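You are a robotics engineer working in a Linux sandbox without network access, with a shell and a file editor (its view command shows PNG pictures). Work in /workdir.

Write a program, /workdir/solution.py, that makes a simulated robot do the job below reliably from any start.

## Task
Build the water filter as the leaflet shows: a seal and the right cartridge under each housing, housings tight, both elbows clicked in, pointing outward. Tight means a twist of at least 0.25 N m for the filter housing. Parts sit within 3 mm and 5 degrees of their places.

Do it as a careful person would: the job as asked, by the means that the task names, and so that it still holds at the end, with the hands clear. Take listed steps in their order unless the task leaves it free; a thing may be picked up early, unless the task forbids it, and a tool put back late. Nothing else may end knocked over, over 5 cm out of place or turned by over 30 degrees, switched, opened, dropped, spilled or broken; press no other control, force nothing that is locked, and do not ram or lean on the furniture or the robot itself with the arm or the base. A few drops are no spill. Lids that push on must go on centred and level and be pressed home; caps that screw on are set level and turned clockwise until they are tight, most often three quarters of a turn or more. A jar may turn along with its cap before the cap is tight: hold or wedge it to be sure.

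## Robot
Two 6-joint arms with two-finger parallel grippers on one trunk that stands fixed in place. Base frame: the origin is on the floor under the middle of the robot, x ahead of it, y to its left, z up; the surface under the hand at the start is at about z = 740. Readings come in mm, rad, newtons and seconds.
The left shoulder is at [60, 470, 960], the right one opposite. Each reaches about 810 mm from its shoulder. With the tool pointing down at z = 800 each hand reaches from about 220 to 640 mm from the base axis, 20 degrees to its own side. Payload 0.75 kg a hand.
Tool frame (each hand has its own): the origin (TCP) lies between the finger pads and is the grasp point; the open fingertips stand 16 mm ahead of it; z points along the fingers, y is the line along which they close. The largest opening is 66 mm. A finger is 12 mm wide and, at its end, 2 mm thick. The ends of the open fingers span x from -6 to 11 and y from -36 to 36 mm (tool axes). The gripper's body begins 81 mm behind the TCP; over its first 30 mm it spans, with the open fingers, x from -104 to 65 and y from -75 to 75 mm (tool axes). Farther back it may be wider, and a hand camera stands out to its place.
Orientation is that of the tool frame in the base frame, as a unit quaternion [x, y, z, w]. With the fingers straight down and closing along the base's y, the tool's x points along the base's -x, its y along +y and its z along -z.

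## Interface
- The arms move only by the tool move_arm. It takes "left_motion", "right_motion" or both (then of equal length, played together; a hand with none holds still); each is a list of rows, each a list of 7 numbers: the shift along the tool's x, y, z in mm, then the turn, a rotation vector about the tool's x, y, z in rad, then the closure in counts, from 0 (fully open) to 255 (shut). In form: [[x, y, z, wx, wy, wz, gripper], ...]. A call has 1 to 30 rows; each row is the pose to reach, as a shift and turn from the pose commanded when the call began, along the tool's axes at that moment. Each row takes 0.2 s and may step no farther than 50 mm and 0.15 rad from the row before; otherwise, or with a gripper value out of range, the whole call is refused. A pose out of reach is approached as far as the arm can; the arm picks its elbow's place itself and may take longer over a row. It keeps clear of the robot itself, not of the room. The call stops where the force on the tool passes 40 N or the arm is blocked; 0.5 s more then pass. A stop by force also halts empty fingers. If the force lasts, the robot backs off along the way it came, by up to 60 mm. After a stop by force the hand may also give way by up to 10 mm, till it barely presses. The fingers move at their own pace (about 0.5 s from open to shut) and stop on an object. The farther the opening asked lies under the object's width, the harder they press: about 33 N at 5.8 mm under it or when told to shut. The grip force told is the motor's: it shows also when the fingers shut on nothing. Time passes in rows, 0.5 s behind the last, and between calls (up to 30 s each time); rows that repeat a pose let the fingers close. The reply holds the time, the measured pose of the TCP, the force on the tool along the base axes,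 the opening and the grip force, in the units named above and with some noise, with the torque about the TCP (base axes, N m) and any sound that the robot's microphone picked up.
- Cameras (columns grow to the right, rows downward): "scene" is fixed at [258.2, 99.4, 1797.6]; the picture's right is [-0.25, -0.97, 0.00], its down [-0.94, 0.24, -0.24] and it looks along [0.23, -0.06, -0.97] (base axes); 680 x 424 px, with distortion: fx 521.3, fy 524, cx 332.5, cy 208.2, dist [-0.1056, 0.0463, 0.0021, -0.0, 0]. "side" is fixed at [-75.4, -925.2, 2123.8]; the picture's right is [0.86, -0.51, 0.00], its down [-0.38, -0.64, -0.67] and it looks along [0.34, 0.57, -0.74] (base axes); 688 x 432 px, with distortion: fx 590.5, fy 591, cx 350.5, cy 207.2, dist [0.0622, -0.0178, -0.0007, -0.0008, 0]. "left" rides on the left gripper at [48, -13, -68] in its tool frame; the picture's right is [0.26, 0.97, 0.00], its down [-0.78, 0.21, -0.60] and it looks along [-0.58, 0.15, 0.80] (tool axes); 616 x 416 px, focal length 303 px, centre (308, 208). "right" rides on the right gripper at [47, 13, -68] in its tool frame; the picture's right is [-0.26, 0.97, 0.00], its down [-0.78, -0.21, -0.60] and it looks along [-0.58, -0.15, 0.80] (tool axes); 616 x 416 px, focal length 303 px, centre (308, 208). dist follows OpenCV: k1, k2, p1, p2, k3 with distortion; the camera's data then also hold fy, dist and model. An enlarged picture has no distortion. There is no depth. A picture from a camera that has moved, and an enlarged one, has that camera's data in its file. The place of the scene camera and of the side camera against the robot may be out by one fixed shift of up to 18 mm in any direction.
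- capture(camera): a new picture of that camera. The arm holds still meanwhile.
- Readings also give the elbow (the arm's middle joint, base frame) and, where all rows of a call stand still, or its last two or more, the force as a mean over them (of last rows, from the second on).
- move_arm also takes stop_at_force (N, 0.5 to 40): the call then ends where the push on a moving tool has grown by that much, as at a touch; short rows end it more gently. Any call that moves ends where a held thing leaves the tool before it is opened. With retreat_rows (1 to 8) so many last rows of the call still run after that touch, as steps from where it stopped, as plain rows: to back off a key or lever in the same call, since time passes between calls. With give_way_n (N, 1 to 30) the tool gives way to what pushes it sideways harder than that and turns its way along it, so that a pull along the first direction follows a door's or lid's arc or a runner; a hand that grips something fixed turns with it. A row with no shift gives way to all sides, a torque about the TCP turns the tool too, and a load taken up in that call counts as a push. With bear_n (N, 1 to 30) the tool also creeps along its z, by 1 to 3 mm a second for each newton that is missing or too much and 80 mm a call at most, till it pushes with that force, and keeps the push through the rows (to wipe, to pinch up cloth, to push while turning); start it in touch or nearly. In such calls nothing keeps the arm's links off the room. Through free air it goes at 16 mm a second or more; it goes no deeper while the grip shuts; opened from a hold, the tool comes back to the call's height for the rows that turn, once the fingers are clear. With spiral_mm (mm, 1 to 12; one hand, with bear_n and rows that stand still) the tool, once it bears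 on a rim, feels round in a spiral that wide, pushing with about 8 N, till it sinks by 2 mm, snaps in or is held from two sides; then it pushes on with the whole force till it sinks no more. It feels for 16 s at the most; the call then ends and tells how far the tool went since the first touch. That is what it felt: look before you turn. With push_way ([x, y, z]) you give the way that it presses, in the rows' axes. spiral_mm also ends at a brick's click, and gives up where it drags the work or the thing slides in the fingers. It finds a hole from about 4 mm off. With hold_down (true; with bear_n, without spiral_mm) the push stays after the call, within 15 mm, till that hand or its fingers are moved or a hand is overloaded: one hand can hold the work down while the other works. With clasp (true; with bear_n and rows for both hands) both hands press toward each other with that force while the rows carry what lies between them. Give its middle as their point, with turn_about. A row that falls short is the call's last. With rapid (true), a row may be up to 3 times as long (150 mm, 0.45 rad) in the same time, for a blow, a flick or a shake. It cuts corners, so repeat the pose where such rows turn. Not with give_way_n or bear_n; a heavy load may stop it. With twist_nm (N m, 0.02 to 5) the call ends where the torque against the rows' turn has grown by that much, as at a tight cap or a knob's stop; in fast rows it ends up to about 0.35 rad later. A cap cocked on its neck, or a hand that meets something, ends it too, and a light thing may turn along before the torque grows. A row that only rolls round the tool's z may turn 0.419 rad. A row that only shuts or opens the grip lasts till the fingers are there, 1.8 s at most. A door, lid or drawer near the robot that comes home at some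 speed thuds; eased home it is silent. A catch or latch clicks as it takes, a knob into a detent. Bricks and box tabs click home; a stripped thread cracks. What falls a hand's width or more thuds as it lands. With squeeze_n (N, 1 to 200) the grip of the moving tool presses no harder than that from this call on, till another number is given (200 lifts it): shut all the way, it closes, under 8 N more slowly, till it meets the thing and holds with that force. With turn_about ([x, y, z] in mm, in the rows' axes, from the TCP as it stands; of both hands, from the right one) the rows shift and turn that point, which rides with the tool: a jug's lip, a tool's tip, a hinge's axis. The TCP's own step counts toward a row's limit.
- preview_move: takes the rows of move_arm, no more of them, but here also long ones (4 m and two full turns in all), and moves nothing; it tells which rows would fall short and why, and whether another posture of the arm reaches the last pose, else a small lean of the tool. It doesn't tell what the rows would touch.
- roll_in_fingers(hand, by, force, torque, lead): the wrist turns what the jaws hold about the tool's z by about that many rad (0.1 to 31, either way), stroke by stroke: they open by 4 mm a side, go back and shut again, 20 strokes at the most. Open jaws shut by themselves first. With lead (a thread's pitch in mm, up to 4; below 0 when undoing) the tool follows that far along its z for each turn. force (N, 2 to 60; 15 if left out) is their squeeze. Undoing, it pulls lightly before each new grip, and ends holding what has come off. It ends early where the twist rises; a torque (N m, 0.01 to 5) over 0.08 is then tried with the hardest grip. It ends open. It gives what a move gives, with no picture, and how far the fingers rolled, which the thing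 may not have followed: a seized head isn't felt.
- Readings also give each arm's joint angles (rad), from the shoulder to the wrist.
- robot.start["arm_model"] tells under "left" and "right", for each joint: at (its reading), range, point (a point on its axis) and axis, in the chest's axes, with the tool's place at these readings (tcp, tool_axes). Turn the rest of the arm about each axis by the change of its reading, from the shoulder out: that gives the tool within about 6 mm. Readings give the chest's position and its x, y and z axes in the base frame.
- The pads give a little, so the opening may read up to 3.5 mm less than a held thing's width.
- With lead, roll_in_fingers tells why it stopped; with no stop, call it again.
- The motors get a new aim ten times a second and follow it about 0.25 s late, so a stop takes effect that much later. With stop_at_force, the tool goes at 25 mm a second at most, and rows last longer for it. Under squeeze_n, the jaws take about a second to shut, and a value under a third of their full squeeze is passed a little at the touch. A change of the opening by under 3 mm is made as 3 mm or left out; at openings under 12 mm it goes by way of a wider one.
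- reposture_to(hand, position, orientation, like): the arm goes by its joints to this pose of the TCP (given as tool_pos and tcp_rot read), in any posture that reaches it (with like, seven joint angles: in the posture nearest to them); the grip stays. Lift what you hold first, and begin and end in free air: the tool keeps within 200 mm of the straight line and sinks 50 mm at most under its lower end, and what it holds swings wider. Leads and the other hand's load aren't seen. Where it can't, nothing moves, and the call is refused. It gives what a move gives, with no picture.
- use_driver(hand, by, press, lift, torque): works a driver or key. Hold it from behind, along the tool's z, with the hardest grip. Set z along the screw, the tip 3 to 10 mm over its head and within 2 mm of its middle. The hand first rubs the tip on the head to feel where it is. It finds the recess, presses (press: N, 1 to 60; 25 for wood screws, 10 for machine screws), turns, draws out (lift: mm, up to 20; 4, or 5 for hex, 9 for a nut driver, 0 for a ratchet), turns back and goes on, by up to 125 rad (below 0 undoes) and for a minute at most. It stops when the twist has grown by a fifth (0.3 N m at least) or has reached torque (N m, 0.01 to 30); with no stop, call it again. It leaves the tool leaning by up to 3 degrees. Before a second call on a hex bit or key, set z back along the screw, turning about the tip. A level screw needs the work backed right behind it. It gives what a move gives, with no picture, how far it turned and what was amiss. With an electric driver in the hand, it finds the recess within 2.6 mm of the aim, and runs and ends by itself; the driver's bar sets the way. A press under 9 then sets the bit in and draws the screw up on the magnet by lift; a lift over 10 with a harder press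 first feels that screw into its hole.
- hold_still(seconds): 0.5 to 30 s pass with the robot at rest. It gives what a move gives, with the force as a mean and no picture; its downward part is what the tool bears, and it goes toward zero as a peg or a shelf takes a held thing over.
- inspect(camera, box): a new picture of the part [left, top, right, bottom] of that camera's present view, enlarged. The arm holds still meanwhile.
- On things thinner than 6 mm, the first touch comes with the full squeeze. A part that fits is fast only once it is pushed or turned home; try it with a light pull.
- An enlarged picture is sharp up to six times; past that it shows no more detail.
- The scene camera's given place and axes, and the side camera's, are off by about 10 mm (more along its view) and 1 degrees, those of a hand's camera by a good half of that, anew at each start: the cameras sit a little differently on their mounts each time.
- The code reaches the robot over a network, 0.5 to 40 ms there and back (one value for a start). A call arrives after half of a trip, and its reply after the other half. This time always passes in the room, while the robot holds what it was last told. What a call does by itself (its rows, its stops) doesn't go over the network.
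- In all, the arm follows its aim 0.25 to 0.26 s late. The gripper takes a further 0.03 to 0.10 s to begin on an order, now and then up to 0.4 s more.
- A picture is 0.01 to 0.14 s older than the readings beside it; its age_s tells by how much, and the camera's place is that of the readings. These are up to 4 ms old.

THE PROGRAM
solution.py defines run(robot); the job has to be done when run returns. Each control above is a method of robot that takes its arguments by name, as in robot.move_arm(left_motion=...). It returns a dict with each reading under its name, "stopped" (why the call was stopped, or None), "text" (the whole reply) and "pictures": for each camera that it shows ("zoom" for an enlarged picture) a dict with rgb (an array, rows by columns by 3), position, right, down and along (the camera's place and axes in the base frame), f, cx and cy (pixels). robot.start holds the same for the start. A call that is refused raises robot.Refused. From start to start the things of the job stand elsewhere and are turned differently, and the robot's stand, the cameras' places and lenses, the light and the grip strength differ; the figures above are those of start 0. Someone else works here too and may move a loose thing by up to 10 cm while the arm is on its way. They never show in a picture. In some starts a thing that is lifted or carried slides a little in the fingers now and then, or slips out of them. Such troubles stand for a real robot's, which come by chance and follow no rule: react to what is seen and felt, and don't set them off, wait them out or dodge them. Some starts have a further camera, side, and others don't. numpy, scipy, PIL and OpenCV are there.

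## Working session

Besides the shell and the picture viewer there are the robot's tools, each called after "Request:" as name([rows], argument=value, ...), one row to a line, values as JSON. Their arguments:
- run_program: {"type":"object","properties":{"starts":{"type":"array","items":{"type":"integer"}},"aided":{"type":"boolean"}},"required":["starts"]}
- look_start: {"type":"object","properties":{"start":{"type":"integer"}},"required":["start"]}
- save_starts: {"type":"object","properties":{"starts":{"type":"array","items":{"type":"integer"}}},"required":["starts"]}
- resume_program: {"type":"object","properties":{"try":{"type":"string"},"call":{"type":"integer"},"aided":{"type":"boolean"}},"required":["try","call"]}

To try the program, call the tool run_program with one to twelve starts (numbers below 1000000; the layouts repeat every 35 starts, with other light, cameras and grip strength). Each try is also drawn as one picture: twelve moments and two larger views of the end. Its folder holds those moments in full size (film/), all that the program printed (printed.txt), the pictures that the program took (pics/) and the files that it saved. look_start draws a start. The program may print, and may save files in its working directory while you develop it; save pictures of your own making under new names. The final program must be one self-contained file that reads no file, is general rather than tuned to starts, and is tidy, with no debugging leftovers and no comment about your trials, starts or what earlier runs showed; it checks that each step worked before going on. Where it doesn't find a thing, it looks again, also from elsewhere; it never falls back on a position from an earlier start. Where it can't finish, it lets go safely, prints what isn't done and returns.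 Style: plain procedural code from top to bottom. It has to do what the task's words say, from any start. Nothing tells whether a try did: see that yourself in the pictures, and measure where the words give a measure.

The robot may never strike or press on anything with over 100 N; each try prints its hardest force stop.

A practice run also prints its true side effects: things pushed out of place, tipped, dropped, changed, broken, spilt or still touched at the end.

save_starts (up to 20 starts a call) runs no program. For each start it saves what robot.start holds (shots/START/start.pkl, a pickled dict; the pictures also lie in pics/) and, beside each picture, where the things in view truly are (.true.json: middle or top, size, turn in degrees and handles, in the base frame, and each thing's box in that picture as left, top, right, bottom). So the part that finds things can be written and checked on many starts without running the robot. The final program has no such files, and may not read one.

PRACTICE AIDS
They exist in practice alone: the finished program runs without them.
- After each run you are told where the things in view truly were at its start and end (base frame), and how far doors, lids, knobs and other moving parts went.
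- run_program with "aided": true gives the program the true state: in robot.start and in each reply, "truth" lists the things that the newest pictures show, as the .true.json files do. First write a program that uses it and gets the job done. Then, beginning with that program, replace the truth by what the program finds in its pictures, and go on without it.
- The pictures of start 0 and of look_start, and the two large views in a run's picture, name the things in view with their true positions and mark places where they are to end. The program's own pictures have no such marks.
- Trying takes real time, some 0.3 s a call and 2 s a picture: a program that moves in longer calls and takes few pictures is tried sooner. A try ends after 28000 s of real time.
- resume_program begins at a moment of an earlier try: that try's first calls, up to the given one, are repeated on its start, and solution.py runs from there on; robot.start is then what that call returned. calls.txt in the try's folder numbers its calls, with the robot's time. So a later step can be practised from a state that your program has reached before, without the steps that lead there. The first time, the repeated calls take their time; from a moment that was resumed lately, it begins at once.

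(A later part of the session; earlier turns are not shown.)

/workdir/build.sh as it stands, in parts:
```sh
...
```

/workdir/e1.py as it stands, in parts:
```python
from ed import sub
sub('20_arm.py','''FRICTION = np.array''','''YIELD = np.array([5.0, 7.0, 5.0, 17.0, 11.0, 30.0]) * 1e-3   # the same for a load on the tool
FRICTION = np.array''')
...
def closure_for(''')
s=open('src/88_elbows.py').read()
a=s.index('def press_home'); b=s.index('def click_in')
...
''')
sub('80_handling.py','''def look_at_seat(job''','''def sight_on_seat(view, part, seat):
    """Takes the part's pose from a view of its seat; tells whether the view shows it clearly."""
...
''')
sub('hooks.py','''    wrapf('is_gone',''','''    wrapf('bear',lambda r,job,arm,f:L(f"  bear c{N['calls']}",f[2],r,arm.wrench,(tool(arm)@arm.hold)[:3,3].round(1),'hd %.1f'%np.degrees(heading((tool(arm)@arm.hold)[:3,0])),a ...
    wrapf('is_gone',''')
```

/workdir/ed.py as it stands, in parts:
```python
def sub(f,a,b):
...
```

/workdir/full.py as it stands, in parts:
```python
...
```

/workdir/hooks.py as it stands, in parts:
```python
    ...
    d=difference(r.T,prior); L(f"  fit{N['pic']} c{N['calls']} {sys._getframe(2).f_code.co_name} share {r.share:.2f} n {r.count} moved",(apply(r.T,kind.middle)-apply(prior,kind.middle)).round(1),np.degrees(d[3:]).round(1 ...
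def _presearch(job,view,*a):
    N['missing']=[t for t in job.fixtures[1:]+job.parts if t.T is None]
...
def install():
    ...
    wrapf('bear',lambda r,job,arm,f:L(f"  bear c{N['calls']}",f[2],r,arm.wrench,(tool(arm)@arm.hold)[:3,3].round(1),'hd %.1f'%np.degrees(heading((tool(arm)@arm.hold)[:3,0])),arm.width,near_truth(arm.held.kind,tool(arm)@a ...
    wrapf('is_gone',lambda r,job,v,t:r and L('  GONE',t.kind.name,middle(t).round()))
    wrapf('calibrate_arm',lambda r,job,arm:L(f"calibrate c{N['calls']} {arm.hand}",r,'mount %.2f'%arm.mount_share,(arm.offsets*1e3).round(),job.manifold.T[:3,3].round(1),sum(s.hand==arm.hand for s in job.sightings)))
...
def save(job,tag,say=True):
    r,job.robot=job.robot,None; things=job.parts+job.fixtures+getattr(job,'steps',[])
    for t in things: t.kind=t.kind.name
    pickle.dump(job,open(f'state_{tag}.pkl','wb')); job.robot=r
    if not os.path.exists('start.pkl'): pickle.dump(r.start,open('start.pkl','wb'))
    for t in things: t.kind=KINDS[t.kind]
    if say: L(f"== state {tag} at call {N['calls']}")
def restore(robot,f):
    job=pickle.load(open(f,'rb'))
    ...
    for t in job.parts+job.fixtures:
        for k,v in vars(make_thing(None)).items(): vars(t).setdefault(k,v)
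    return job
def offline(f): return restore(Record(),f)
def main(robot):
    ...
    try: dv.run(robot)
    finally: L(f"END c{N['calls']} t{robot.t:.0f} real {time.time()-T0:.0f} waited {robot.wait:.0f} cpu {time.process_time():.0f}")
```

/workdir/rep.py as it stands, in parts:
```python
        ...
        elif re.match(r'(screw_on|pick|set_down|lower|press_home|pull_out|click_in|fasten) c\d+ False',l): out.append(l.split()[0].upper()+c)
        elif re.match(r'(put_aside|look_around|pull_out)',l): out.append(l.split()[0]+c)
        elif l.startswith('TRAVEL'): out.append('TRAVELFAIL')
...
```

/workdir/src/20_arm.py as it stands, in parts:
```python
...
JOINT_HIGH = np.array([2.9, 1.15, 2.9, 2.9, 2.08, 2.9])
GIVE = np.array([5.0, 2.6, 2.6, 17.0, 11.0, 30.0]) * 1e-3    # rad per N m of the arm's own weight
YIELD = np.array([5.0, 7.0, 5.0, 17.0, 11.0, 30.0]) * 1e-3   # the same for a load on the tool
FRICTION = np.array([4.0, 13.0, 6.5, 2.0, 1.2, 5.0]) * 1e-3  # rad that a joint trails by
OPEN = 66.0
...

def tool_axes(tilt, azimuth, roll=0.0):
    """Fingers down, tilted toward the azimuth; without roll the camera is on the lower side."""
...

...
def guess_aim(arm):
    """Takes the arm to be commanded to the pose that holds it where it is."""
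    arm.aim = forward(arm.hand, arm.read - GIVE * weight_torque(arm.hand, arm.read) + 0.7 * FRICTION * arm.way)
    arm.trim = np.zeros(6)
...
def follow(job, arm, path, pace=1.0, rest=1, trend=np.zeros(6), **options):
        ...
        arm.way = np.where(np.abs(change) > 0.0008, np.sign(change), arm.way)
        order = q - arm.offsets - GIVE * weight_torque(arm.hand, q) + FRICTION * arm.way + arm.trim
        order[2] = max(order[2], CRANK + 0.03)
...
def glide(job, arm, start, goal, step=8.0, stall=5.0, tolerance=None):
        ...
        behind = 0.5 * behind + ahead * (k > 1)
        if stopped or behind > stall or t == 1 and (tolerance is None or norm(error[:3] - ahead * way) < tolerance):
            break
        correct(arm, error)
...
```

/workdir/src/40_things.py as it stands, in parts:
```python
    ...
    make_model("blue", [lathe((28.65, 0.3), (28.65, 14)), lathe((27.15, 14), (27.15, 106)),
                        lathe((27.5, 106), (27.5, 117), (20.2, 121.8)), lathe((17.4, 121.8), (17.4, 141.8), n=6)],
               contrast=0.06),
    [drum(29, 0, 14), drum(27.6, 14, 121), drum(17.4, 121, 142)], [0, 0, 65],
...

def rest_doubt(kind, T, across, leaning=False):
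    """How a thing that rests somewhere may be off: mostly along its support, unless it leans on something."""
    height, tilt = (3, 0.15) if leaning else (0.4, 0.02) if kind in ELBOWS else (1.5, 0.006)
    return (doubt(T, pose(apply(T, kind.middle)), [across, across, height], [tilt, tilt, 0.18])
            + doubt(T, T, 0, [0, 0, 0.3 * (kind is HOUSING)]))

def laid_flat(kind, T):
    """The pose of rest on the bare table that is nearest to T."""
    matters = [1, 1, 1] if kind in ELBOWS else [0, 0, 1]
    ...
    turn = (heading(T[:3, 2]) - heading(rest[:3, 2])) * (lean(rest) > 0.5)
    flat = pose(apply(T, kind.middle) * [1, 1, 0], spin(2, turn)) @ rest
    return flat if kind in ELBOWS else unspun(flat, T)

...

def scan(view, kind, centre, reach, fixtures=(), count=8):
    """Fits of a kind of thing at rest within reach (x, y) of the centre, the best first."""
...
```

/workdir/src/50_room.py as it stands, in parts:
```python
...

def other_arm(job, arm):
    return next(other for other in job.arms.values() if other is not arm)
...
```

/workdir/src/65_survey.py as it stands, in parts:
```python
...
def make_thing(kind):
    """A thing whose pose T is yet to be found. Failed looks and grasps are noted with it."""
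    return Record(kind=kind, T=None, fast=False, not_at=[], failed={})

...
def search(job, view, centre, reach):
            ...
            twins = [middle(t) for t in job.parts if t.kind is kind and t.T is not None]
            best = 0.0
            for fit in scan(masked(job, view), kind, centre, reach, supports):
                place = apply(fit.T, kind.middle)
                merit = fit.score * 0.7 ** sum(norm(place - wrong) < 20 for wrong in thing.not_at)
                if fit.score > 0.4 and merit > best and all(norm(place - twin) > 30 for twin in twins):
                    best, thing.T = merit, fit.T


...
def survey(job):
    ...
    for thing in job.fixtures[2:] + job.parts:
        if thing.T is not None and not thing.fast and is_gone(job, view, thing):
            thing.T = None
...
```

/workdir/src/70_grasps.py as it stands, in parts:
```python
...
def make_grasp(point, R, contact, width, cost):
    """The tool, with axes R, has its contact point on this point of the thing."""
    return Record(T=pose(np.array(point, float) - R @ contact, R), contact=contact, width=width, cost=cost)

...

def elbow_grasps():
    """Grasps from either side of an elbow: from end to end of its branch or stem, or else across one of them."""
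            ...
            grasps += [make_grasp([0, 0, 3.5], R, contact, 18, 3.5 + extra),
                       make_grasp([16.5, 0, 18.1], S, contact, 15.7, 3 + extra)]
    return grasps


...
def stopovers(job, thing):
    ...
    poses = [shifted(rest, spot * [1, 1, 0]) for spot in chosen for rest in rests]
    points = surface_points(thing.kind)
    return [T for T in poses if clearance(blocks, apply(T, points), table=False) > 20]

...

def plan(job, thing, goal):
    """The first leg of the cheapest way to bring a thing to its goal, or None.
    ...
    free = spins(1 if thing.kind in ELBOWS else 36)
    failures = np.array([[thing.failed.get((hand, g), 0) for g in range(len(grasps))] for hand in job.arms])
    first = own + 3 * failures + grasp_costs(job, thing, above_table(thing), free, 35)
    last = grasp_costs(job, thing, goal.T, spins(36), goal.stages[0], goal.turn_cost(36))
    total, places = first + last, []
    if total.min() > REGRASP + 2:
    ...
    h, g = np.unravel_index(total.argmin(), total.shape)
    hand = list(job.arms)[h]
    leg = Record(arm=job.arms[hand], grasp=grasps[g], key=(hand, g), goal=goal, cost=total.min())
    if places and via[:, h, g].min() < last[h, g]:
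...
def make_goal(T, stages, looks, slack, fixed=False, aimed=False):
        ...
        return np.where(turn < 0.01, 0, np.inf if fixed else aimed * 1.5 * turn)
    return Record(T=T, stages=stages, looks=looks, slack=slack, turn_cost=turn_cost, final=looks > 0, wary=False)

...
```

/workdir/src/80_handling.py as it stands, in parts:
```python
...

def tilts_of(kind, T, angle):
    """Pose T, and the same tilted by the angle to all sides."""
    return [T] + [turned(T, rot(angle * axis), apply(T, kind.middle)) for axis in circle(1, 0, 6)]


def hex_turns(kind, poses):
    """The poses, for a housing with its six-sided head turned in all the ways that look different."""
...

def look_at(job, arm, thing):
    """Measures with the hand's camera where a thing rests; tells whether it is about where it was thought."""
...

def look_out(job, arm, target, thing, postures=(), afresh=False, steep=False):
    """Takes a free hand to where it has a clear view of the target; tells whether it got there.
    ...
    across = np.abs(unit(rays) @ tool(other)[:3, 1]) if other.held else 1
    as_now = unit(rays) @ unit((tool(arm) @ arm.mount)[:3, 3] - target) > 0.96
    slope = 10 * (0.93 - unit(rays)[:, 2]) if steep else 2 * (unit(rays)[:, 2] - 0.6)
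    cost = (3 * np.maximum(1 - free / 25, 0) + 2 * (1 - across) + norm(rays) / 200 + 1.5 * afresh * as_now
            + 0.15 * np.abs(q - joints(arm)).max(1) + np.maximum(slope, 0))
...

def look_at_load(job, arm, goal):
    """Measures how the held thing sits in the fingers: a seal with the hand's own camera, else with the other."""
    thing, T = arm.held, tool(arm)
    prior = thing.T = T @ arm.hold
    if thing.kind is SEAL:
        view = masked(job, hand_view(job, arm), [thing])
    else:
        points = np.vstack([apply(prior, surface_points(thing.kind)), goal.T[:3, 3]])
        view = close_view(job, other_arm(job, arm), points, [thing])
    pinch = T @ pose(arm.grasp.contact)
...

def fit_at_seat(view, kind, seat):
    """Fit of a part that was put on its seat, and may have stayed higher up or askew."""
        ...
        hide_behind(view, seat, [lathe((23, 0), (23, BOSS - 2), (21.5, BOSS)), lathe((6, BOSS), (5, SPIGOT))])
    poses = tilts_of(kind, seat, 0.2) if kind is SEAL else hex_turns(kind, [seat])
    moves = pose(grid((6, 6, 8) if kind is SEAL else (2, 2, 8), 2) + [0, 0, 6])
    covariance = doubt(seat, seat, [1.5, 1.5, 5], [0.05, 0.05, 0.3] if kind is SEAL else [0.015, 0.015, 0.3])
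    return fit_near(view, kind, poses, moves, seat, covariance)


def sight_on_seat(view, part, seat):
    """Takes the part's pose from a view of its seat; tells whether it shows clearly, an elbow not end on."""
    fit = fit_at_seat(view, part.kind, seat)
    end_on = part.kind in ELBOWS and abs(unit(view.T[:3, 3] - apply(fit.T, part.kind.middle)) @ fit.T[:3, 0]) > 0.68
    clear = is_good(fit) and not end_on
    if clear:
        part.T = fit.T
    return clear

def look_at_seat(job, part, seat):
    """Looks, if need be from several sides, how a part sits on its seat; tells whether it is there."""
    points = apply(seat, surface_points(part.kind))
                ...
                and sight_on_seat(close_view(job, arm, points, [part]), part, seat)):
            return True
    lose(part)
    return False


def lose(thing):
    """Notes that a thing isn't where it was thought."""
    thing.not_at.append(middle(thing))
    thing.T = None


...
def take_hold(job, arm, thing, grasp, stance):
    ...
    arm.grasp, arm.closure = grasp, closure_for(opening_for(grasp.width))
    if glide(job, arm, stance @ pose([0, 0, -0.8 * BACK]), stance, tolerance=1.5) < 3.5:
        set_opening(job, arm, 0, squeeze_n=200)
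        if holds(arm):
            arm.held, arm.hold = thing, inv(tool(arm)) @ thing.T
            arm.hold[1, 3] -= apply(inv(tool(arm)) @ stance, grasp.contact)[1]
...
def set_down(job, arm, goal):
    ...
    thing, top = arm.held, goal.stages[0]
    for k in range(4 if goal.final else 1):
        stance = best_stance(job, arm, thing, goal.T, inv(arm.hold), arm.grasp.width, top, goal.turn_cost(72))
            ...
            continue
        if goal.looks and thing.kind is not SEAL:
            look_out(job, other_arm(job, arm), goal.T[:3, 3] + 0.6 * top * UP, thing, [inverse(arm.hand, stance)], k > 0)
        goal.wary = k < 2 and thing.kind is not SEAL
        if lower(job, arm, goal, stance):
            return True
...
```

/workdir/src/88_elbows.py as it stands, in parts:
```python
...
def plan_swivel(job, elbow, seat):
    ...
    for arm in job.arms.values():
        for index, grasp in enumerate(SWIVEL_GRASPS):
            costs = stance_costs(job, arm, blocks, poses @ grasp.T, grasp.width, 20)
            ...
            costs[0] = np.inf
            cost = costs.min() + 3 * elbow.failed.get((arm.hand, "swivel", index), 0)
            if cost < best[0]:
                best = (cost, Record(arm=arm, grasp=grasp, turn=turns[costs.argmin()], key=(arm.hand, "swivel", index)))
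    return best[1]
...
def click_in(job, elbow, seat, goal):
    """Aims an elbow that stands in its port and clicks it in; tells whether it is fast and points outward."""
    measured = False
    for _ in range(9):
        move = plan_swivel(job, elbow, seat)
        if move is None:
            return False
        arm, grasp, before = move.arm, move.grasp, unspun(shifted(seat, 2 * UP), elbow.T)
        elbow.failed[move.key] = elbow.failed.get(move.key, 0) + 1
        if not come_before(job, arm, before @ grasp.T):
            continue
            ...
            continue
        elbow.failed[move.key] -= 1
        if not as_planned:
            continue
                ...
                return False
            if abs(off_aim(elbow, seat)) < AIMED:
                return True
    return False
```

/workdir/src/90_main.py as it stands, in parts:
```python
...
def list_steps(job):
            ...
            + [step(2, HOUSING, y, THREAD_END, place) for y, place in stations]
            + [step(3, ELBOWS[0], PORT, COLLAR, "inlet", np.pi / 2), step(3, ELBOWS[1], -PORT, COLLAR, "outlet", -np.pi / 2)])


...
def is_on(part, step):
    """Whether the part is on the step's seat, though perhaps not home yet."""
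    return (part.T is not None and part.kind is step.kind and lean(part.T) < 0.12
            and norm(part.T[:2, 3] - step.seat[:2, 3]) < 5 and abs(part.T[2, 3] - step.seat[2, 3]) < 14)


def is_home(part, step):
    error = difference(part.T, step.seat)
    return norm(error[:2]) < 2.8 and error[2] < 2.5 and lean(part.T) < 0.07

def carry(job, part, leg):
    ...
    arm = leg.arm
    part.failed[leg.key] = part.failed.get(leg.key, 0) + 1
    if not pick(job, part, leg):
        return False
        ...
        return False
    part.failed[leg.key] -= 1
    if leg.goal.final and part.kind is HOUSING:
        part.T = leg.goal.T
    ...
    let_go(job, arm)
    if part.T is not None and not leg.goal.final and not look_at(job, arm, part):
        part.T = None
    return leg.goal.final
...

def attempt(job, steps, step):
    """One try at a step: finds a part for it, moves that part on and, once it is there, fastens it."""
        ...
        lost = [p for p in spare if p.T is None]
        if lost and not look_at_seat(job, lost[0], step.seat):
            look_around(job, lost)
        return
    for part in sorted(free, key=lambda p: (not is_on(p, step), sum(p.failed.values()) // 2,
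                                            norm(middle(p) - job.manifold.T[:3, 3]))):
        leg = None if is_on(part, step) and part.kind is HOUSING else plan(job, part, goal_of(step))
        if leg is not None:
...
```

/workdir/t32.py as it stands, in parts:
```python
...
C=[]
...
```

```bash
cd /workdir && cp -r src src_035 && python - <<'E'
from ed import sub
# friction law
sub('20_arm.py','''GIVE = np.array([5.0, 2.6, 2.6, 17.0, 11.0, 30.0]) * 1e-3    # rad per N m of the arm's own weight''','''GIVE = np.array([5.0, 2.9, 2.9, 17.0, 10.0, 30.0]) * 1e-3    # rad per N m of the arm's own weight''')
sub('20_arm.py','''FRICTION = np.array([4.0, 13.0, 6.5, 2.0, 1.2, 5.0]) * 1e-3  # rad that a joint trails by''','''FRICTION = np.array([4.3, 2.0, 2.0, 2.0, 1.2, 4.0]) * 1e-3   # rad that a joint trails by
DRAG = 1.35e-3                                               # and so much more per N m that it bears''')
sub('20_arm.py','''def tool_axes(tilt''','''def lead(hand, q, way):
    """By how much the order has to lead each joint that is to go this way (-1 to 1), for sag and friction."""
    torque = weight_torque(hand, q)
    return (FRICTION + DRAG * np.abs(torque)) * way - GIVE * torque


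def tool_axes(tilt''')
sub('20_arm.py','''arm.read - GIVE * weight_torque(arm.hand, arm.read) + 0.7 * FRICTION * arm.way)''','''arm.read + lead(arm.hand, arm.read, 0.7 * arm.way))''')
sub('20_arm.py','''q - arm.offsets - GIVE * weight_torque(arm.hand, q) + FRICTION * arm.way + arm.trim''','''q - arm.offsets + lead(arm.hand, q, arm.way) + arm.trim''')
sub('20_arm.py','''        if stopped or behind > stall or t == 1 and (tolerance is None or norm(error[:3] - ahead * way) < tolerance):
            break''','''        there = t == 1 and (tolerance is None or norm(error[:3] - ahead * way) < tolerance and ahead < 2.5)
        if stopped or behind > stall or there:
            break''')
# things
sub('40_things.py','''lathe((17.4, 121.8), (17.4, 141.8), n=6)],
               contrast=0.06),''','''lathe((17.4, 121.8), (17.4, 141.8), n=6)],
               contrast=0.035),''')
sub('40_things.py','''def rest_doubt(kind, T, across, leaning=False):
    """How a thing that rests somewhere may be off: mostly along its support, unless it leans on something."""
    height, tilt = (3, 0.15) if leaning else (0.4, 0.02) if kind in ELBOWS else (1.5, 0.006)
''','''def rest_doubt(kind, T, across, leaning=False):
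    """How a thing that rests somewhere may be off: mostly along its support, unless it leans on something."""
    height, tilt = (3, 0.15) if leaning else (0.4, 0.02) if kind in ELBOWS else (1.5, 0.008)
''')
sub('40_things.py','''def laid_flat(kind, T):
    """The pose of rest on the bare table that is nearest to T."""''','''def laid_flat(kind, T, fixtures):
    """The pose of rest on the table, or on a fixture's flat top, that is nearest to T."""''')
sub('40_things.py','''    flat = pose(apply(T, kind.middle) * [1, 1, 0], spin(2, turn)) @ rest
''','''    centre = apply(T, kind.middle)
    flat = pose(np.r_[centre[:2], ground(fixtures, centre[None])], spin(2, turn)) @ rest
''')
sub('40_things.py','''def scan(view, kind''','''def attitudes(kind):
    """Poses with the middle at the origin that, between them, show a kind of thing in all its different ways."""
    count, turns = (100, fan(16)) if kind in ELBOWS else (300, fan(1))
    k = np.arange(count)
    slope = np.arccos(1 - (k + 0.5) / count * (2 if kind is HOUSING or kind in ELBOWS else 1))
    R = (spin(2, 2.4 * k) @ spin(1, slope))[:, None] @ spin(2, turns)
    return pose(R=R.reshape(-1, 3, 3)) @ pose(-kind.middle)


def fit_anyhow(views, kind, centre, reach=28):
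    """Fit to two views of a thing in any attitude, with its middle within reach of the centre."""
    pixels_per_mm = [view.f[0] / norm(view.T[:3, 3] - centre) for view in views]
    blurs = [round(max(0.8, 0.4 * kind.pitch * each), 1) for each in pixels_per_mm]
    across = pose(grid((reach, reach, 0), max(kind.pitch, 3)) @ views[0].T[:3, :3].T)
    found = []
    for T in shifted(attitudes(kind), centre):
        scores = move_scores(views[0], kind.model, T, across, blurs[0], 48)
        found.append((scores.max(), across[scores.argmax()] @ T))
    spreads = np.mean(pixels_per_mm) * np.array([4, 3, 2, 1.5, 1, 0.7, 0.6]) + 0.4
    fits = []
    for _, T in sorted(found, key=lambda item: -item[0])[:30]:
        along = pose(grid([reach], 2) * unit(apply(T, kind.middle) - views[0].T[:3, 3]))
        T = best_start(views[1], kind.model, [T], along, blurs[1])
        fits.append(fit_pose(views, kind.model, T, doubt(T, T @ pose(kind.middle), 10, 0.4), spreads))
    return max(fits, key=lambda fit: fit.share * np.sqrt(fit.count))


def scan(view, kind''')
# survey
sub('65_survey.py','''    """A thing whose pose T is yet to be found. Failed looks and grasps are noted with it."""
    return Record(kind=kind, T=None, fast=False, not_at=[], failed={})''','''    """A thing whose pose T is yet to be found. Its likeliest place, failed looks and failed grasps are noted."""
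    return Record(kind=kind, T=None, studied=False, fast=False, hint=None, not_at=[], failed={})''')
sub('65_survey.py','''            best = 0.0
            for fit in scan(masked(job, view), kind, centre, reach, supports):
                place = apply(fit.T, kind.middle)
                merit = fit.score * 0.7 ** sum(norm(place - wrong) < 20 for wrong in thing.not_at)
                if fit.score > 0.4 and merit > best and all(norm(place - twin) > 30 for twin in twins):
                    best, thing.T = merit, fit.T
''','''            best, blocks, thing.studied = 0.0, obstacles(job), False
            for fit in scan(masked(job, view), kind, centre, reach, supports):
                place = apply(fit.T, kind.middle)
                merit = fit.score * 0.5 ** sum(norm(place - wrong) < 25 for wrong in thing.not_at)
                if merit > best and all(norm(place - twin) > 30 for twin in twins):
                    fits_in = kind not in PARTS or clearance(blocks, apply(fit.T, surface_points(kind)), table=False) > -8
                    best, thing.hint, thing.T = merit, place, fit.T if merit > 0.4 and fits_in else None
''')
# close looks
import re
s=open('src/80_handling.py').read()
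a=s.index('def look_at(job'); b=s.index('def look_out(')
s=s[:a]+'''def look_at_board(job, view):
    """Corrects the parts board's pose by what a close view shows of it."""
    board = job.fixtures[2]
    if board.T is not None:
        spreads = view.f[0] / norm(view.T[:3, 3] - board.T[:3, 3]) * np.array([6, 5, 4, 3, 2, 1.2, 0.8]) + 0.5
        fit = fit_pose([view], BOARD.model, board.T, doubt(board.T, board.T, [6, 6, 0.3], [1e-3, 1e-3, 0.03]), spreads)
        if is_good(fit):
            board.T = fit.T


def look_at(job, arm, thing):
    """Measures with the hand's camera where a thing rests; tells whether it is about where and as it was thought."""
    view = masked(job, hand_view(job, arm), [thing])
    look_at_board(job, view)
    kind, T = thing.kind, thing.T
    if kind in ELBOWS and not thing.studied:
        T = laid_flat(kind, T, job.fixtures)
    poses = [turned(T, spin(2, a), middle(thing)) for a in ((0,) if lean(T) < 0.5 else (-0.2, -0.1, 0, 0.1, 0.2))]
    fit = fit_near(view, kind, hex_turns(kind, poses), pose(grid((14, 14, 0), 2)), T, rest_doubt(kind, T, 10))
    found = is_good(fit) and (thing.studied or fit.share > 0.7 or kind in CARTRIDGES + [HOUSING])
    if found:
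        thing.T = fit.T
    return found


'''+s[b:]
a=s.index('def look_at_load(')
s=s[:a]+'''def study(job, thing, centre):
    """Looks from two sides for a thing that may lie anyhow near the centre; tells whether it is there."""
    kind = thing.kind
    arm = min(job.arms.values(), key=lambda arm: norm(shoulder(arm.hand) - centre))
    park(job, other_arm(job, arm))
    size = norm(surface_points(kind) - kind.middle).max() + 20
    thing.T, views = None, []
    for k in range(2):
        if look_out(job, arm, centre, thing, afresh=k > 0, steep=k == 0):
            views.append(close_view(job, arm, centre + size * np.vstack([np.eye(3), -np.eye(3)]), []))
            look_at_board(job, views[-1])
    fit = fit_anyhow(views, kind, centre) if len(views) == 2 else None
    if fit is None or fit.share < 0.6 or max(likeness(view, kind, fit.T) for view in views) < 0.35:
        thing.not_at.append(centre)
        return False
    flat = laid_flat(kind, fit.T, job.fixtures)
    lies_flat = abs(apply(fit.T - flat, kind.middle)[2]) < 4 and norm(fit.T[2, :3] - flat[2, :3]) < 0.08
    thing.T, thing.studied = flat if lies_flat else fit.T, True
    return True


'''+s[a:]
open('src/80_handling.py','w').write(s)
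sub('80_handling.py','''    as_now = unit(rays) @ unit((tool(arm) @ arm.mount)[:3, 3] - target) > 0.96
''','''    as_now = np.maximum(unit(rays) @ unit((tool(arm) @ arm.mount)[:3, 3] - target) - 0.8, 0) / 0.2
''')
sub('80_handling.py','''+ 1.5 * afresh * as_now''','''+ 2.5 * afresh * as_now''')
sub('80_handling.py','''    poses = tilts_of(kind, seat, 0.2) if kind is SEAL else hex_turns(kind, [seat])
    moves = pose(grid((6, 6, 8) if kind is SEAL else (2, 2, 8), 2) + [0, 0, 6])
    covariance = doubt(seat, seat, [1.5, 1.5, 5], [0.05, 0.05, 0.3] if kind is SEAL else [0.015, 0.015, 0.3])
    return fit_near(view, kind, poses, moves, seat, covariance)
''','''    covariance = doubt(seat, seat, [1.5, 1.5, 5], [0.05, 0.05, 0.3] if kind is SEAL else [0.015, 0.015, 0.3])
    return fit_near(view, kind, hex_turns(kind, [seat]), pose(grid((2, 2, 8), 2) + [0, 0, 6]), seat, covariance)


def boss_is_bare(view, seat):
    """Whether the view shows nothing dark on top of the boss that a seal is to lie round."""
    points = apply(seat, np.vstack([circle(radius, BOSS, 48) for radius in (10, 13, 16, 19, 21)]))
    u = project(view, points)
    shown = sample(view.hidden, u) > apply(inv(view.T), points)[:, 2]
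    darkness = sample(channel(view, "black"), u)[shown]
    return shown.mean() > 0.7 and np.sum(darkness > np.median(darkness) + 0.75) < 3
''')
sub('80_handling.py','''    fit = fit_at_seat(view, part.kind, seat)
    end_on = part.kind in ELBOWS and abs(unit(view.T[:3, 3] - apply(fit.T, part.kind.middle)) @ fit.T[:3, 0]) > 0.68
    clear = is_good(fit) and not end_on
''','''    if part.kind is SEAL and not boss_is_bare(view, seat):
        return False
    fit = fit_at_seat(view, part.kind, seat)
    end_on = part.kind in ELBOWS and abs(unit(view.T[:3, 3] - apply(fit.T, part.kind.middle)) @ fit.T[:3, 0]) > 0.68
    clear = is_good(fit) and not end_on and fit.share > (0.8 if part.kind is SEAL else 0.6)
''')
sub('80_handling.py','''    """Looks, if need be from several sides, how a part sits on its seat; tells whether it is there."""''','''    """Looks, if need be from several sides, how a part sits on its seat; tells whether it is there or close by."""''')
sub('80_handling.py','''            return True
    lose(part)
    return False


def lose(thing):
    """Notes that a thing isn't where it was thought."""
    thing.not_at.append(middle(thing))
    thing.T = None
''','''            return True
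    return study(job, part, middle(part))
''')
sub('80_handling.py','''def tilts_of(kind, T, angle):
    """Pose T, and the same tilted by the angle to all sides."""
    return [T] + [turned(T, rot(angle * axis), apply(T, kind.middle)) for axis in circle(1, 0, 6)]


''','')
E
grep -n "lose(\|tilts_of" src/*.py
cat > t34.py <<'E'
from hooks import *
import re,time
def tr(f):
    v,kind,poses,moves,prior,cov,r,who,t=loadfit(f); c={'seal':[0,0,2],'housing':[0,0,71]}.get(kind.name,[8,0,6.15] if 'elbow' in kind.name else [0,0,51])
    return v,kind,apply(r.T,c)+np.array(re.search(r'\[(.*?)\]',t).group(1).split(),float),c,t[t.index('tilt'):],prior
for d,pairs in (('035_start23',[(60,59),(59,60),(65,70),(70,63),(5,7)]),('035_start9',[(63,65),(66,67),(64,69),(6,7),(8,6),(27,29),(28,27)])):
    for a,b in pairs:
        A,kind,true,c,t,prior=tr(f'runs/{d}/fit{a:03d}.pkl'); B=tr(f'runs/{d}/fit{b:03d}.pkl')[0]
        if kind is SEAL: A.hidden=B.hidden=None
        t0=time.time(); centre=apply(prior,kind.middle); f=fit_anyhow([A,B],kind,centre)
        print(d[4:],a,b,kind.name[:9],'par %.0f'%np.degrees(np.arccos(unit(A.T[:3,3]-centre)@unit(B.T[:3,3]-centre))),'share %.2f'%f.share,f.count,'lik',[round(float(likeness(v,kind,f.T)),2) for v in (A,B)],'te',(true-apply(f.T,c)).round(1),'lean %.0f hd %.0f'%(tilt(f.T),np.degrees(heading(f.T[:3,0]))),t,'%.1fs'%(time.time()-t0))
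for f in sorted(glob.glob('runs/03[45]*/fit*.pkl')):
    d=pickle.load(open(f,'rb'))
    if d[1]=='seal' and d[7]=='fit_at_seat':
        v,kind,poses,moves,prior,cov,r,who,t=loadfit(f); v.hidden[:]=1e4
        u=project(v,apply(prior,np.vstack([circle(radius,BOSS,48) for radius in (10,13,16,19,21)]))); k=sample(channel(v,'black'),u); k=np.sort(k-np.median(k))
        print('%s:%.2f/%s/%.2f'%(f.split('start')[1][:-4].replace('/fit0',':'),r.share,t.split('tilt ')[1].split()[0],k[-3]),end=' ')
E
python t34.py
```

```text
src/80_handling.py:242:        lose(thing)
start23 60 59 blue elbo par 48 share 0.78 218 lik [0.63, 0.49] te [-0.7 -1.7 -4.2] lean 116 hd 22 tilt 116 yaw 22.0 4.5s
start23 59 60 blue elbo par 49 share 0.79 220 lik [0.49, 0.63] te [-0.7 -1.6 -4.1] lean 116 hd 22 tilt 116 yaw 22.0 3.9s
start23 65 70 blue elbo par 51 share 0.73 201 lik [0.61, 0.48] te [-0.5 -1.5 -4.9] lean 118 hd 22 tilt 116 yaw 22.0 4.6s
start23 70 63 blue elbo par 8 share 0.72 196 lik [0.52, 0.55] te [-2.2 -1.2 -3.1] lean 117 hd 22 tilt 116 yaw 22.0 4.9s
start23 5 7 seal par 26 share 1.00 143 lik [0.84, 0.78] te [-1.   0.4 -0.6] lean 15 hd -125 tilt 15 yaw 83.0 1.2s
start9 63 65 blue elbo par 11 share 0.94 263 lik [0.54, 0.67] te [ 5.1 -6.7 -1.9] lean 94 hd -138 tilt 90 yaw -138.0 5.2s
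start9 66 67 blue elbo par 69 share 0.81 223 lik [0.54, 0.61] te [ 4.8 -6.4 -2. ] lean 90 hd -138 tilt 90 yaw -138.0 4.7s
start9 64 69 blue elbo par 6 share 0.89 249 lik [0.6, 0.58] te [ 2.4 -7.6  1. ] lean 101 hd -147 tilt 90 yaw -138.0 5.0s
start9 6 7 seal par 29 share 0.97 248 lik [0.76, 0.75] te [ 9.1 -4.4 -0.1] lean 17 hd -130 tilt 17 yaw -42.0 1.3s
start9 8 6 seal par 30 share 0.98 250 lik [0.78, 0.77] te [ 9.2 -4.4 -0. ] lean 17 hd -150 tilt 17 yaw -42.0 1.2s
start9 27 29 sediment  par 64 share 0.95 304 lik [0.03, 0.0] te [ 9.5 -5.1 -0.7] lean 7 hd -170 tilt 7 yaw -73.0 1.4s
start9 28 27 sediment  par 17 share 0.96 293 lik [0.01, 0.04] te [ 9.7 -5.3 -1.1] lean 7 hd -168 tilt 7 yaw -73.0 1.4s
0:03:1.00/0/0.27 0:06:1.00/0/0.22 0:09:0.99/0/0.22 1:03:0.96/0/0.28 1:06:0.97/0/0.22 1:09:0.99/0/0.23 2:05:0.27/6/0.29 2:06:0.24/6/0.34 2:07:0.25/6/0.21 2:14:0.96/5/0.24 2:17:1.00/5/0.28 2:20:0.97/180/0.30 23:05:0.18/15/1.26 23:06:0.17/15/1.33 23:07:0.17/15/1.15 23:11:0.97/0/0.31 23:14:0.94/0/0.24 23:17:0.64/0/0.34 23:18:0.82/0/0.25 25:03:0.99/0/0.22 25:06:0.99/0/0.18 25:10:0.97/0/0.22 33:05:0.31/16/1.18 33:06:0.22/16/1.16 33:07:0.30/16/1.19 33:14:0.97/0/0.22 33:19:0.22/70/0.31 33:20:0.20/70/0.31 33:21:0.23/70/0.27 33:22:0.20/70/0.35 33:23:0.26/70/0.25 33:24:0.20/70/0.28 33:25:0.20/70/0.35 33:26:0.26/70/0.24 33:27:0.21/70/0.28 33:28:0.21/0/0.37 33:29:0.21/0/0.34 33:30:0.20/0/0.22 33:31:0.19/0/0.38 33:32:0.21/0/0.35 33:33:0.19/0/0.22 33:34:0.21/0/0.38 33:35:0.21/0/0.34 33:36:0.21/0/0.20 33:37:0.20/0/0.38 33:38:0.20/0/0.35 33:39:0.19/0/0.22 33:40:0.19/70/0.31 33:41:0.23/70/0.26 33:42:0.18/70/0.28 33:43:0.20/70/0.32 33:44:0.20/70/0.21 33:45:0.19/70/0.28 33:46:0.21/70/0.31 33:47:0.20/70/0.26 33:48:0.20/70/0.28 33:49:0.19/70/0.32 33:50:0.21/70/0.26 33:51:0.19/70/0.28 33:52:0.19/0/0.38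 33:53:0.21/0/0.35 33:54:0.20/0/0.24 33:55:0.21/0/0.38 33:56:0.21/0/0.34 33:57:0.19/0/0.23 33:58:0.21/0/0.38 33:59:0.20/0/0.35 33:60:0.20/0/0.23 33:61:0.18/0/0.39 33:62:0.20/0/0.34 33:63:0.19/0/0.23 33:64:0.18/70/0.33 33:65:0.19/70/0.25 33:66:0.21/70/0.28 33:67:0.19/70/0.32 33:68:0.21/70/0.26 33:69:0.22/70/0.27 33:70:0.19/70/0.33 33:71:0.21/70/0.25 33:72:0.21/70/0.28 33:73:0.19/70/0.32 33:74:0.19/70/0.26 33:75:0.21/70/0.27 4:03:0.99/0/0.20 4:06:1.00/0/0.19 4:09:0.97/0/0.20 9:06:0.29/17/0.99 9:07:0.22/17/1.21 9:08:0.76/17/0.94 9:11:0.96/0/0.27 9:14:0.99/0/0.22 
```

```bash
cd /workdir && python - <<'E'
from ed import sub
sub('80_handling.py','''    if fit is None or fit.share < 0.6 or max(likeness(view, kind, fit.T) for view in views) < 0.35:
        thing.not_at.append(centre)
        return False
    flat = laid_flat(kind, fit.T, job.fixtures)
    lies_flat = abs(apply(fit.T - flat, kind.middle)[2]) < 4 and norm(fit.T[2, :3] - flat[2, :3]) < 0.08
    thing.T, thing.studied = flat if lies_flat else fit.T, True
    return True
''','''    thing.studied = fit is not None and fit.share > 0.6 and fit.count > 80 and room_for(job, thing, fit.T) > -8
    if thing.studied:
        thing.T = fit.T
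    else:
        thing.not_at.append(centre)
    return thing.studied
''')
sub('80_handling.py','np.median(darkness) + 0.75','np.median(darkness) + 0.65')
sub('50_room.py','''def other_arm(job, arm):''','''def room_for(job, thing, T):
    """How far a thing at pose T would be from all other things."""
    return clearance(obstacles(job, [thing]), apply(T, surface_points(thing.kind)), table=False)


def other_arm(job, arm):''')
sub('65_survey.py','''            best, blocks, thing.studied = 0.0, obstacles(job), False''','''            best, thing.studied = 0.0, False''')
sub('65_survey.py','''                    fits_in = kind not in PARTS or clearance(blocks, apply(fit.T, surface_points(kind)), table=False) > -8
                    best, thing.hint, thing.T = merit, place, fit.T if merit > 0.4 and fits_in else None
''','''                    likely = merit > 0.4 and (kind not in PARTS or room_for(job, thing, fit.T) > -8)
                    best, thing.hint, thing.T = merit, place, fit.T if likely else None
''')
sub('70_grasps.py','''    points = surface_points(thing.kind)
    return [T for T in poses if clearance(blocks, apply(T, points), table=False) > 20]''','''    return [T for T in poses if room_for(job, thing, T) > 20]''')
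# grasps
sub('70_grasps.py','''contact=contact, width=width, cost=cost)''','''contact=contact, width=width, cost=cost, askew=False)''')
sub('70_grasps.py','''                       make_grasp([16.5, 0, 18.1], S, contact, 15.7, 3 + extra)]
    return grasps
''','''                       make_grasp([16.5, 0, 18.1], S, contact, 15.7, 3 + extra)]
    return grasps + [askew(g, angle) for g in grasps if g.width > 30 and abs(g.T[1, 2]) > 0.9 for angle in (-0.4, 0.4)]
''')
sub('70_grasps.py','''def elbow_grasps():''','''def askew(grasp, angle):
    """The grasp with one finger tipped forward: it reaches farther, but is only good for moving a thing."""
    T = grasp.T @ turned(np.eye(4), spin(0, angle), np.array(grasp.contact))
    return Record(T=T, contact=grasp.contact, width=grasp.width + 3, cost=grasp.cost + 5, askew=True)


def elbow_grasps():''')
sub('70_grasps.py','''    failures = np.array([[thing.failed.get((hand, g), 0) for g in range(len(grasps))] for hand in job.arms])
    first = own + 3 * failures + grasp_costs(job, thing, above_table(thing), free, 35)
    last = grasp_costs(job, thing, goal.T, spins(36), goal.stages[0], goal.turn_cost(36))
''','''    failures = np.array([[setback(thing, hand, grasp) for grasp in grasps] for hand in job.arms])
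    first = own + failures + grasp_costs(job, thing, above_table(thing), free, 35)
    last = grasp_costs(job, thing, goal.T, spins(36), goal.stages[0], goal.turn_cost(36))
    last[:, [g.askew for g in grasps]] = np.inf
''')
sub('70_grasps.py','''    hand = list(job.arms)[h]
    leg = Record(arm=job.arms[hand], grasp=grasps[g], key=(hand, g), goal=goal, cost=total.min())''','''    leg = Record(arm=list(job.arms.values())[h], grasp=grasps[g], goal=goal, cost=total.min())''')
sub('70_grasps.py','''def plan(job, thing, goal):''','''def setback(thing, hand, grasp):
    """What speaks against a grasp from the tries that failed: the more, the more alike they were."""
    return sum((norm(grasp.T[:3, 3] - move.grasp.T[:3, 3]) < 12) * (abs(grasp.width - move.grasp.width) < 1)
               * (1.5 + 1.5 * (hand == move.arm.hand) + 1.5 * np.allclose(grasp.T, move.grasp.T))
               for move in thing.failed)


def plan(job, thing, goal):''')
sub('65_survey.py','not_at=[], failed={})','not_at=[], failed=[])')
sub('88_elbows.py','''        for index, grasp in enumerate(SWIVEL_GRASPS):''','''        for grasp in SWIVEL_GRASPS:''')
sub('88_elbows.py','''            cost = costs.min() + 3 * elbow.failed.get((arm.hand, "swivel", index), 0)
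            if cost < best[0]:
                best = (cost, Record(arm=arm, grasp=grasp, turn=turns[costs.argmin()], key=(arm.hand, "swivel", index)))''','''            cost = costs.min() + setback(elbow, arm.hand, grasp)
            if cost < best[0]:
                best = (cost, Record(arm=arm, grasp=grasp, turn=turns[costs.argmin()]))''')
sub('88_elbows.py','''        elbow.failed[move.key] = elbow.failed.get(move.key, 0) + 1
''','''        elbow.failed.append(move)
''')
sub('88_elbows.py','''        elbow.failed[move.key] -= 1
''','''        elbow.failed.pop()
''')
sub('88_elbows.py','''    measured = False
    for _ in range(9):
        move = plan_swivel(job, elbow, seat)
        if move is None:
            return False''','''    measured, elbow.failed = False, []
    for _ in range(9):
        move = plan_swivel(job, elbow, seat) if is_at(elbow, seat) else None
        if move is None:
            return False''')
sub('88_elbows.py','''            if abs(off_aim(elbow, seat)) < AIMED:
                return True''','''            if is_at(elbow, seat) and abs(off_aim(elbow, seat)) < AIMED:
                return True''')
sub('80_handling.py','''def fit_at_seat(view''','''def is_at(part, seat):
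    """Whether the part is on this seat, though perhaps not home yet."""
    return (part.T is not None and lean(part.T) < 0.12 and norm(part.T[:2, 3] - seat[:2, 3]) < 5
            and abs(part.T[2, 3] - seat[2, 3]) < 14)


def fit_at_seat(view''')
sub('90_main.py','''    """Whether the part is on the step's seat, though perhaps not home yet."""
    return (part.T is not None and part.kind is step.kind and lean(part.T) < 0.12
            and norm(part.T[:2, 3] - step.seat[:2, 3]) < 5 and abs(part.T[2, 3] - step.seat[2, 3]) < 14)
''','''    return part.kind is step.kind and is_at(part, step.seat)
''')
sub('90_main.py','''    return norm(error[:2]) < 2.8 and error[2] < 2.5 and lean(part.T) < 0.07''','''    return norm(error[:2]) < 2.8 and error[2] < 2.2 and lean(part.T) < 0.06''')
sub('90_main.py','''    part.failed[leg.key] = part.failed.get(leg.key, 0) + 1
''','''    part.failed.append(leg)
''')
sub('90_main.py','''    part.failed[leg.key] -= 1
''','''    part.failed.pop()
''')
sub('90_main.py','''        if lost and not look_at_seat(job, lost[0], step.seat):
            look_around(job, lost)
        return
    for part in sorted(free, key=lambda p: (not is_on(p, step), sum(p.failed.values()) // 2,
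                                            norm(middle(p) - job.manifold.T[:3, 3]))):
''','''        if lost:
            find_again(job, lost[0], step)
        return
    for part in sorted(free, key=lambda p: (not is_on(p, step), len(p.failed) // 2,
                                            norm(middle(p) - job.manifold.T[:3, 3]))):
        if part.kind in ELBOWS and not part.studied and room_for(job, part, part.T) < 18:
            if not study(job, part, middle(part)):
                return
''')
sub('90_main.py','''def attempt(job, steps, step):''','''def find_again(job, part, step):
    """Looks for a lost part where the scene camera had the best hint of it, on its seat, and then all over."""
    if not (part.hint is not None and study(job, part, part.hint) or look_at_seat(job, part, step.seat)):
        look_around(job, [part])


def attempt(job, steps, step):''')
# pick / take_hold
sub('80_handling.py','''        lose(thing)
        return False
    found = (thing.T if thing.kind in ELBOWS else unspun(thing.T, before)) @ inv(before) @ stance
    if norm(difference(found, stance) * np.repeat([1, 50], 3)) > 14 or not take_hold(job, arm, thing, grasp, found):
        return False
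''','''        study(job, thing, middle(thing))
        return False
    found = (thing.T if thing.kind in ELBOWS else unspun(thing.T, before)) @ inv(before) @ stance
    if norm(difference(found, stance) * np.repeat([1, 50], 3)) > 14:
        return False
    if not take_hold(job, arm, thing, grasp, found):
        study(job, thing, middle(thing))
        return False
''')
sub('80_handling.py','''    if glide(job, arm, stance @ pose([0, 0, -0.8 * BACK]), stance, tolerance=1.5) < 3.5:
        set_opening(job, arm, 0, squeeze_n=200)
        if holds(arm):
            arm.held, arm.hold = thing, inv(tool(arm)) @ thing.T''','''    short = glide(job, arm, stance @ pose([0, 0, -0.8 * BACK]), stance, stall=9, tolerance=1.5)
    if short < (3.5 if thing.kind is SEAL else 6.5):
        set_opening(job, arm, 0, squeeze_n=200)
        if holds(arm):
            arm.held, arm.hold, thing.studied = thing, inv(tool(arm)) @ thing.T, False''')
# seal look
sub('80_handling.py','''    """Measures how the held thing sits in the fingers: a seal with the hand's own camera, else with the other."""''','''    """Measures how the held thing sits in the fingers, with the camera of the hand that watches."""''')
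sub('80_handling.py','''    if thing.kind is SEAL:
        view = masked(job, hand_view(job, arm), [thing])''','''    if goal.watcher is arm:
        view = masked(job, hand_view(job, arm), [thing])''')
sub('80_handling.py','close_view(job, other_arm(job, arm), points, [thing])','close_view(job, goal.watcher, points, [thing])')
sub('80_handling.py','''        if goal.looks and thing.kind is not SEAL:
            look_out(job, other_arm(job, arm), goal.T[:3, 3] + 0.6 * top * UP, thing, [inverse(arm.hand, stance)], k > 0)
        goal.wary = k < 2 and thing.kind is not SEAL
''','''        goal.watcher, goal.wary = arm if thing.kind is SEAL and k == 0 else other_arm(job, arm), k < 3
        if goal.looks and goal.watcher is not arm:
            look_out(job, goal.watcher, goal.T[:3, 3] + 0.6 * top * UP, thing, [inverse(arm.hand, stance)], k > 0)
''')
sub('80_handling.py','for k in range(4 if goal.final else 1):','for k in range(5 if goal.final else 1):')
sub('70_grasps.py',', final=looks > 0, wary=False)',', final=looks > 0)')
sub('90_main.py','''    if part.T is not None and not leg.goal.final and not look_at(job, arm, part):
        part.T = None''','''    if part.T is not None and not leg.goal.final and not look_at(job, arm, part):
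        study(job, part, middle(part))''')
E
sed -n '/^def pick/,/^def put_aside/p' src/80_handling.py | head -5; sh build.sh
```

```text
def pick(job, thing, leg):
    """Takes a thing up with the leg's grasp; tells whether the hand holds it."""
    arm, grasp, before = leg.arm, leg.grasp, above_table(thing)
    stance = best_stance(job, arm, thing, before, grasp.T, grasp.width, 35, np.zeros(1 if thing.kind in ELBOWS else 72))
    if not come_before(job, arm, stance):
src/90_main.py:17: 126
2096 solution.py
```

```bash
cd /workdir && python - <<'E'
from ed import sub
sub('65_survey.py','''        if thing.T is not None and not thing.fast and is_gone(job, view, thing):''','''        if thing.T is not None and not (thing.fast or thing.studied) and is_gone(job, view, thing):''')
sub('90_main.py','''            + [step(3, ELBOWS[0], PORT, COLLAR, "inlet", np.pi / 2), step(3, ELBOWS[1], -PORT, COLLAR, "outlet", -np.pi / 2)])''','''            + [step(3, ELBOWS[0], PORT, COLLAR, "inlet", np.pi / 2),
               step(3, ELBOWS[1], -PORT, COLLAR, "outlet", -np.pi / 2)])''')
s=open('hooks.py').read()
s=s.replace("""    wrapf('is_gone',""","""    wrapf('fit_anyhow',_any); wrapf('study',lambda r,job,t,c:L(f" study c{N['calls']} {t.kind.name}",r,c.round()))
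    wrapf('look_at_board',lambda r,job,v:job.fixtures[2].T is not None and norm(job.fixtures[2].T[:3,3]-N['bd'][:3,3])>1.5 and L('  board moved',(difference(job.fixtures[2].T,N['bd'])*[1,1,1,57,57,57]).round(1)),lambda job,v:N.__setitem__('bd',job.fixtures[2].T))
    wrapf('correct',lambda r,arm,e:TRACE.append((N['calls'],arm.hand,sys._getframe(2).f_back.f_code.co_name,e,arm.way.copy(),arm.trim.copy(),arm.wrench.copy(),arm.read.copy(),inverse(arm.hand,arm.aim))))
    wrapf('is_gone',""")
s=s.replace("def _presearch","""TRACE=[]
def _any(r,views,kind,centre,*a):
    N['pic']+=1; im=np.hstack([cv2.resize(draw(v,r.T,kind.model),(616,416)) for v in views]); cv2.imwrite(f"fit{N['pic']:03d}.jpg",cv2.resize(im,(924,312)))
    pickle.dump(([pack(v) for v in views],kind.name,centre,r),open(f"any{N['pic']:03d}.pkl",'wb'))
    L(f"  fit{N['pic']} c{N['calls']} anyhow share {r.share:.2f} n {r.count} at",apply(r.T,kind.middle).round(1),'par %.0f'%np.degrees(np.arccos(unit(views[0].T[:3,3]-centre)@unit(views[1].T[:3,3]-centre))),'lean %.1f'%tilt(r.T),'hd %.1f'%np.degrees(heading(r.T[:3,0])),near_truth(kind,r.T))
def _presearch""")
s=s.replace("    finally: L(","    finally: pickle.dump(TRACE,open('trace.pkl','wb')); L(")
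s=s.replace("""    for t in things: t.kind=t.kind.name
""","""    for t in things: t.kind=t.kind.name
    kept=[t.failed for t in job.parts]
    for t in job.parts: t.failed=[Record(arm=m.arm,grasp=m.grasp) for m in t.failed]
""").replace("""    for t in things: t.kind=KINDS[t.kind]
    if say""","""    for t in things: t.kind=KINDS[t.kind]
    for t,k in zip(job.parts,kept): t.failed=k
    if say""").replace("""vars(t).setdefault(k,v)
""","""vars(t).setdefault(k,v)
        if isinstance(t.failed,dict): t.failed=[]
""")
open('hooks.py','w').write(s)
s=open('rep.py').read()
s=s.replace("(put_aside|look_around|pull_out)","(put_aside|look_around|pull_out|study)").replace("out.append(l.split()[0]+c)","out.append(l.split()[0]+c+'!'*('False' in l))")
open('rep.py','w').write(s)
E
cat > t35.py <<'E'
from hooks import *
import time
for d in sorted(glob.glob('runs/03[45]*')):
    job=offline(sorted(glob.glob(d+'/state_a*.pkl'),key=lambda f:int(f.split('_a')[-1][:-4]))[0]); v=unpack(pickle.load(open(d+'/sv01.pkl','rb'))); v.T=job.scene
    old=[t.T for t in job.parts]
    for t in job.parts: t.T=None
    for a in job.arms.values(): a.read=parked(a.hand)
    search(job,v,WORK_AREA.mean(0),np.ptp(WORK_AREA,axis=0)[:2]/2)
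    print(d[5:],[None if t.T is None else '%.0f/%.2f'%(min(norm(middle(t)-apply(o,t.kind.middle)) for o in old if o is not None),likeness(masked(job,v,[t]),t.kind,t.T)) for t in job.parts])
job=offline('runs/035_start2/state_a871.pkl'); e=job.parts[7]; m=plan_swivel(job,e,job.steps[-1].seat); print(m.arm.hand,m.turn,m.grasp.cost)
job=offline('runs/035_start23/state_a762.pkl'); e=job.parts[7]
A=loadfit('runs/035_start23/fit059.pkl')[0]; B=loadfit('runs/035_start23/fit060.pkl')[0]
b=job.fixtures[2].T
for v in (A,B): look_at_board(job,v); print(difference(job.fixtures[2].T,b))
e.T=fit_anyhow([A,B],e.kind,middle(e)).T; t0=time.time(); l=plan(job,e,goal_of(job.steps[-1])); print(l.cost,l.grasp.width,l.grasp.askew,l.goal.final,time.time()-t0)
job=offline('runs/035_start9/state_a817.pkl'); e=job.parts[7]; b=job.fixtures[2].T
for n in (63,65,66): look_at_board(job,loadfit(f'runs/035_start9/fit0{n}.pkl')[0]); print(difference(job.fixtures[2].T,b))
l=plan(job,e,goal_of(job.steps[-1])); print(l.cost,l.grasp.width,l.grasp.askew,l.goal.final)
E
python t35.py
```

```text
034_start0 ['0/0.77', '0/0.77', '1/0.73', '0/0.70', '0/0.42', '0/0.76', '0/0.61', '0/0.52', '0/0.74', '0/0.73', '0/0.71']
034_start1 ['0/0.77', '1/0.75', '0/0.74', '0/0.73', '0/0.75', '0/0.73', '0/0.60', '0/0.52', '0/0.70', '0/0.70', '0/0.69']
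035_start2 ['0/0.75', '1/0.73', '0/0.59', '0/0.65', '0/0.78', '0/0.74', '0/0.71', '0/0.66', '0/0.73', '0/0.73', '0/0.72']
035_start23 ['0/0.77', '0/0.77', '0/0.74', '0/0.70', '0/0.74', '0/0.72', '0/0.71', '0/0.52', '0/0.73', '0/0.72', '0/0.71']
035_start25 ['0/0.78', '0/0.78', '0/0.76', '0/0.68', '0/0.73', '0/0.75', '0/0.72', '0/0.69', '0/0.76', '0/0.76', '0/0.75']
035_start33 ['0/0.78', '0/0.78', '0/0.76', '0/0.58', '0/0.77', '0/0.74', '0/0.68', '0/0.60', '0/0.77', '0/0.76', '0/0.75']
035_start4 ['0/0.78', '1/0.75', '0/0.75', '0/0.65', '0/0.74', '0/0.75', '0/0.72', '0/0.52', '0/0.72', '0/0.71', '0/0.71']
035_start9 ['0/0.78', '0/0.76', '0/0.74', '0/0.58', '0/0.82', '0/0.74', '0/0.56', '0/0.60', '0/0.76', '0/0.76', '0/0.76']
right 0.8269966292904947 5
[0. 0. 0. 0. 0. 0.]
[-1.87  0.7   0.02 -0.    0.   -0.01]
19.300505373122764 43.7 False False 2.676215171813965
[ 3.89 -0.48  0.05  0.    0.    0.03]
[ 2.53 -0.4   0.05  0.    0.    0.03]
[ 2.53 -0.4   0.05  0.    0.    0.03]
13.126108734921624 34 False True
```

```bash
cd /workdir && cp full.py solution.py
```

```text
(no output)
```

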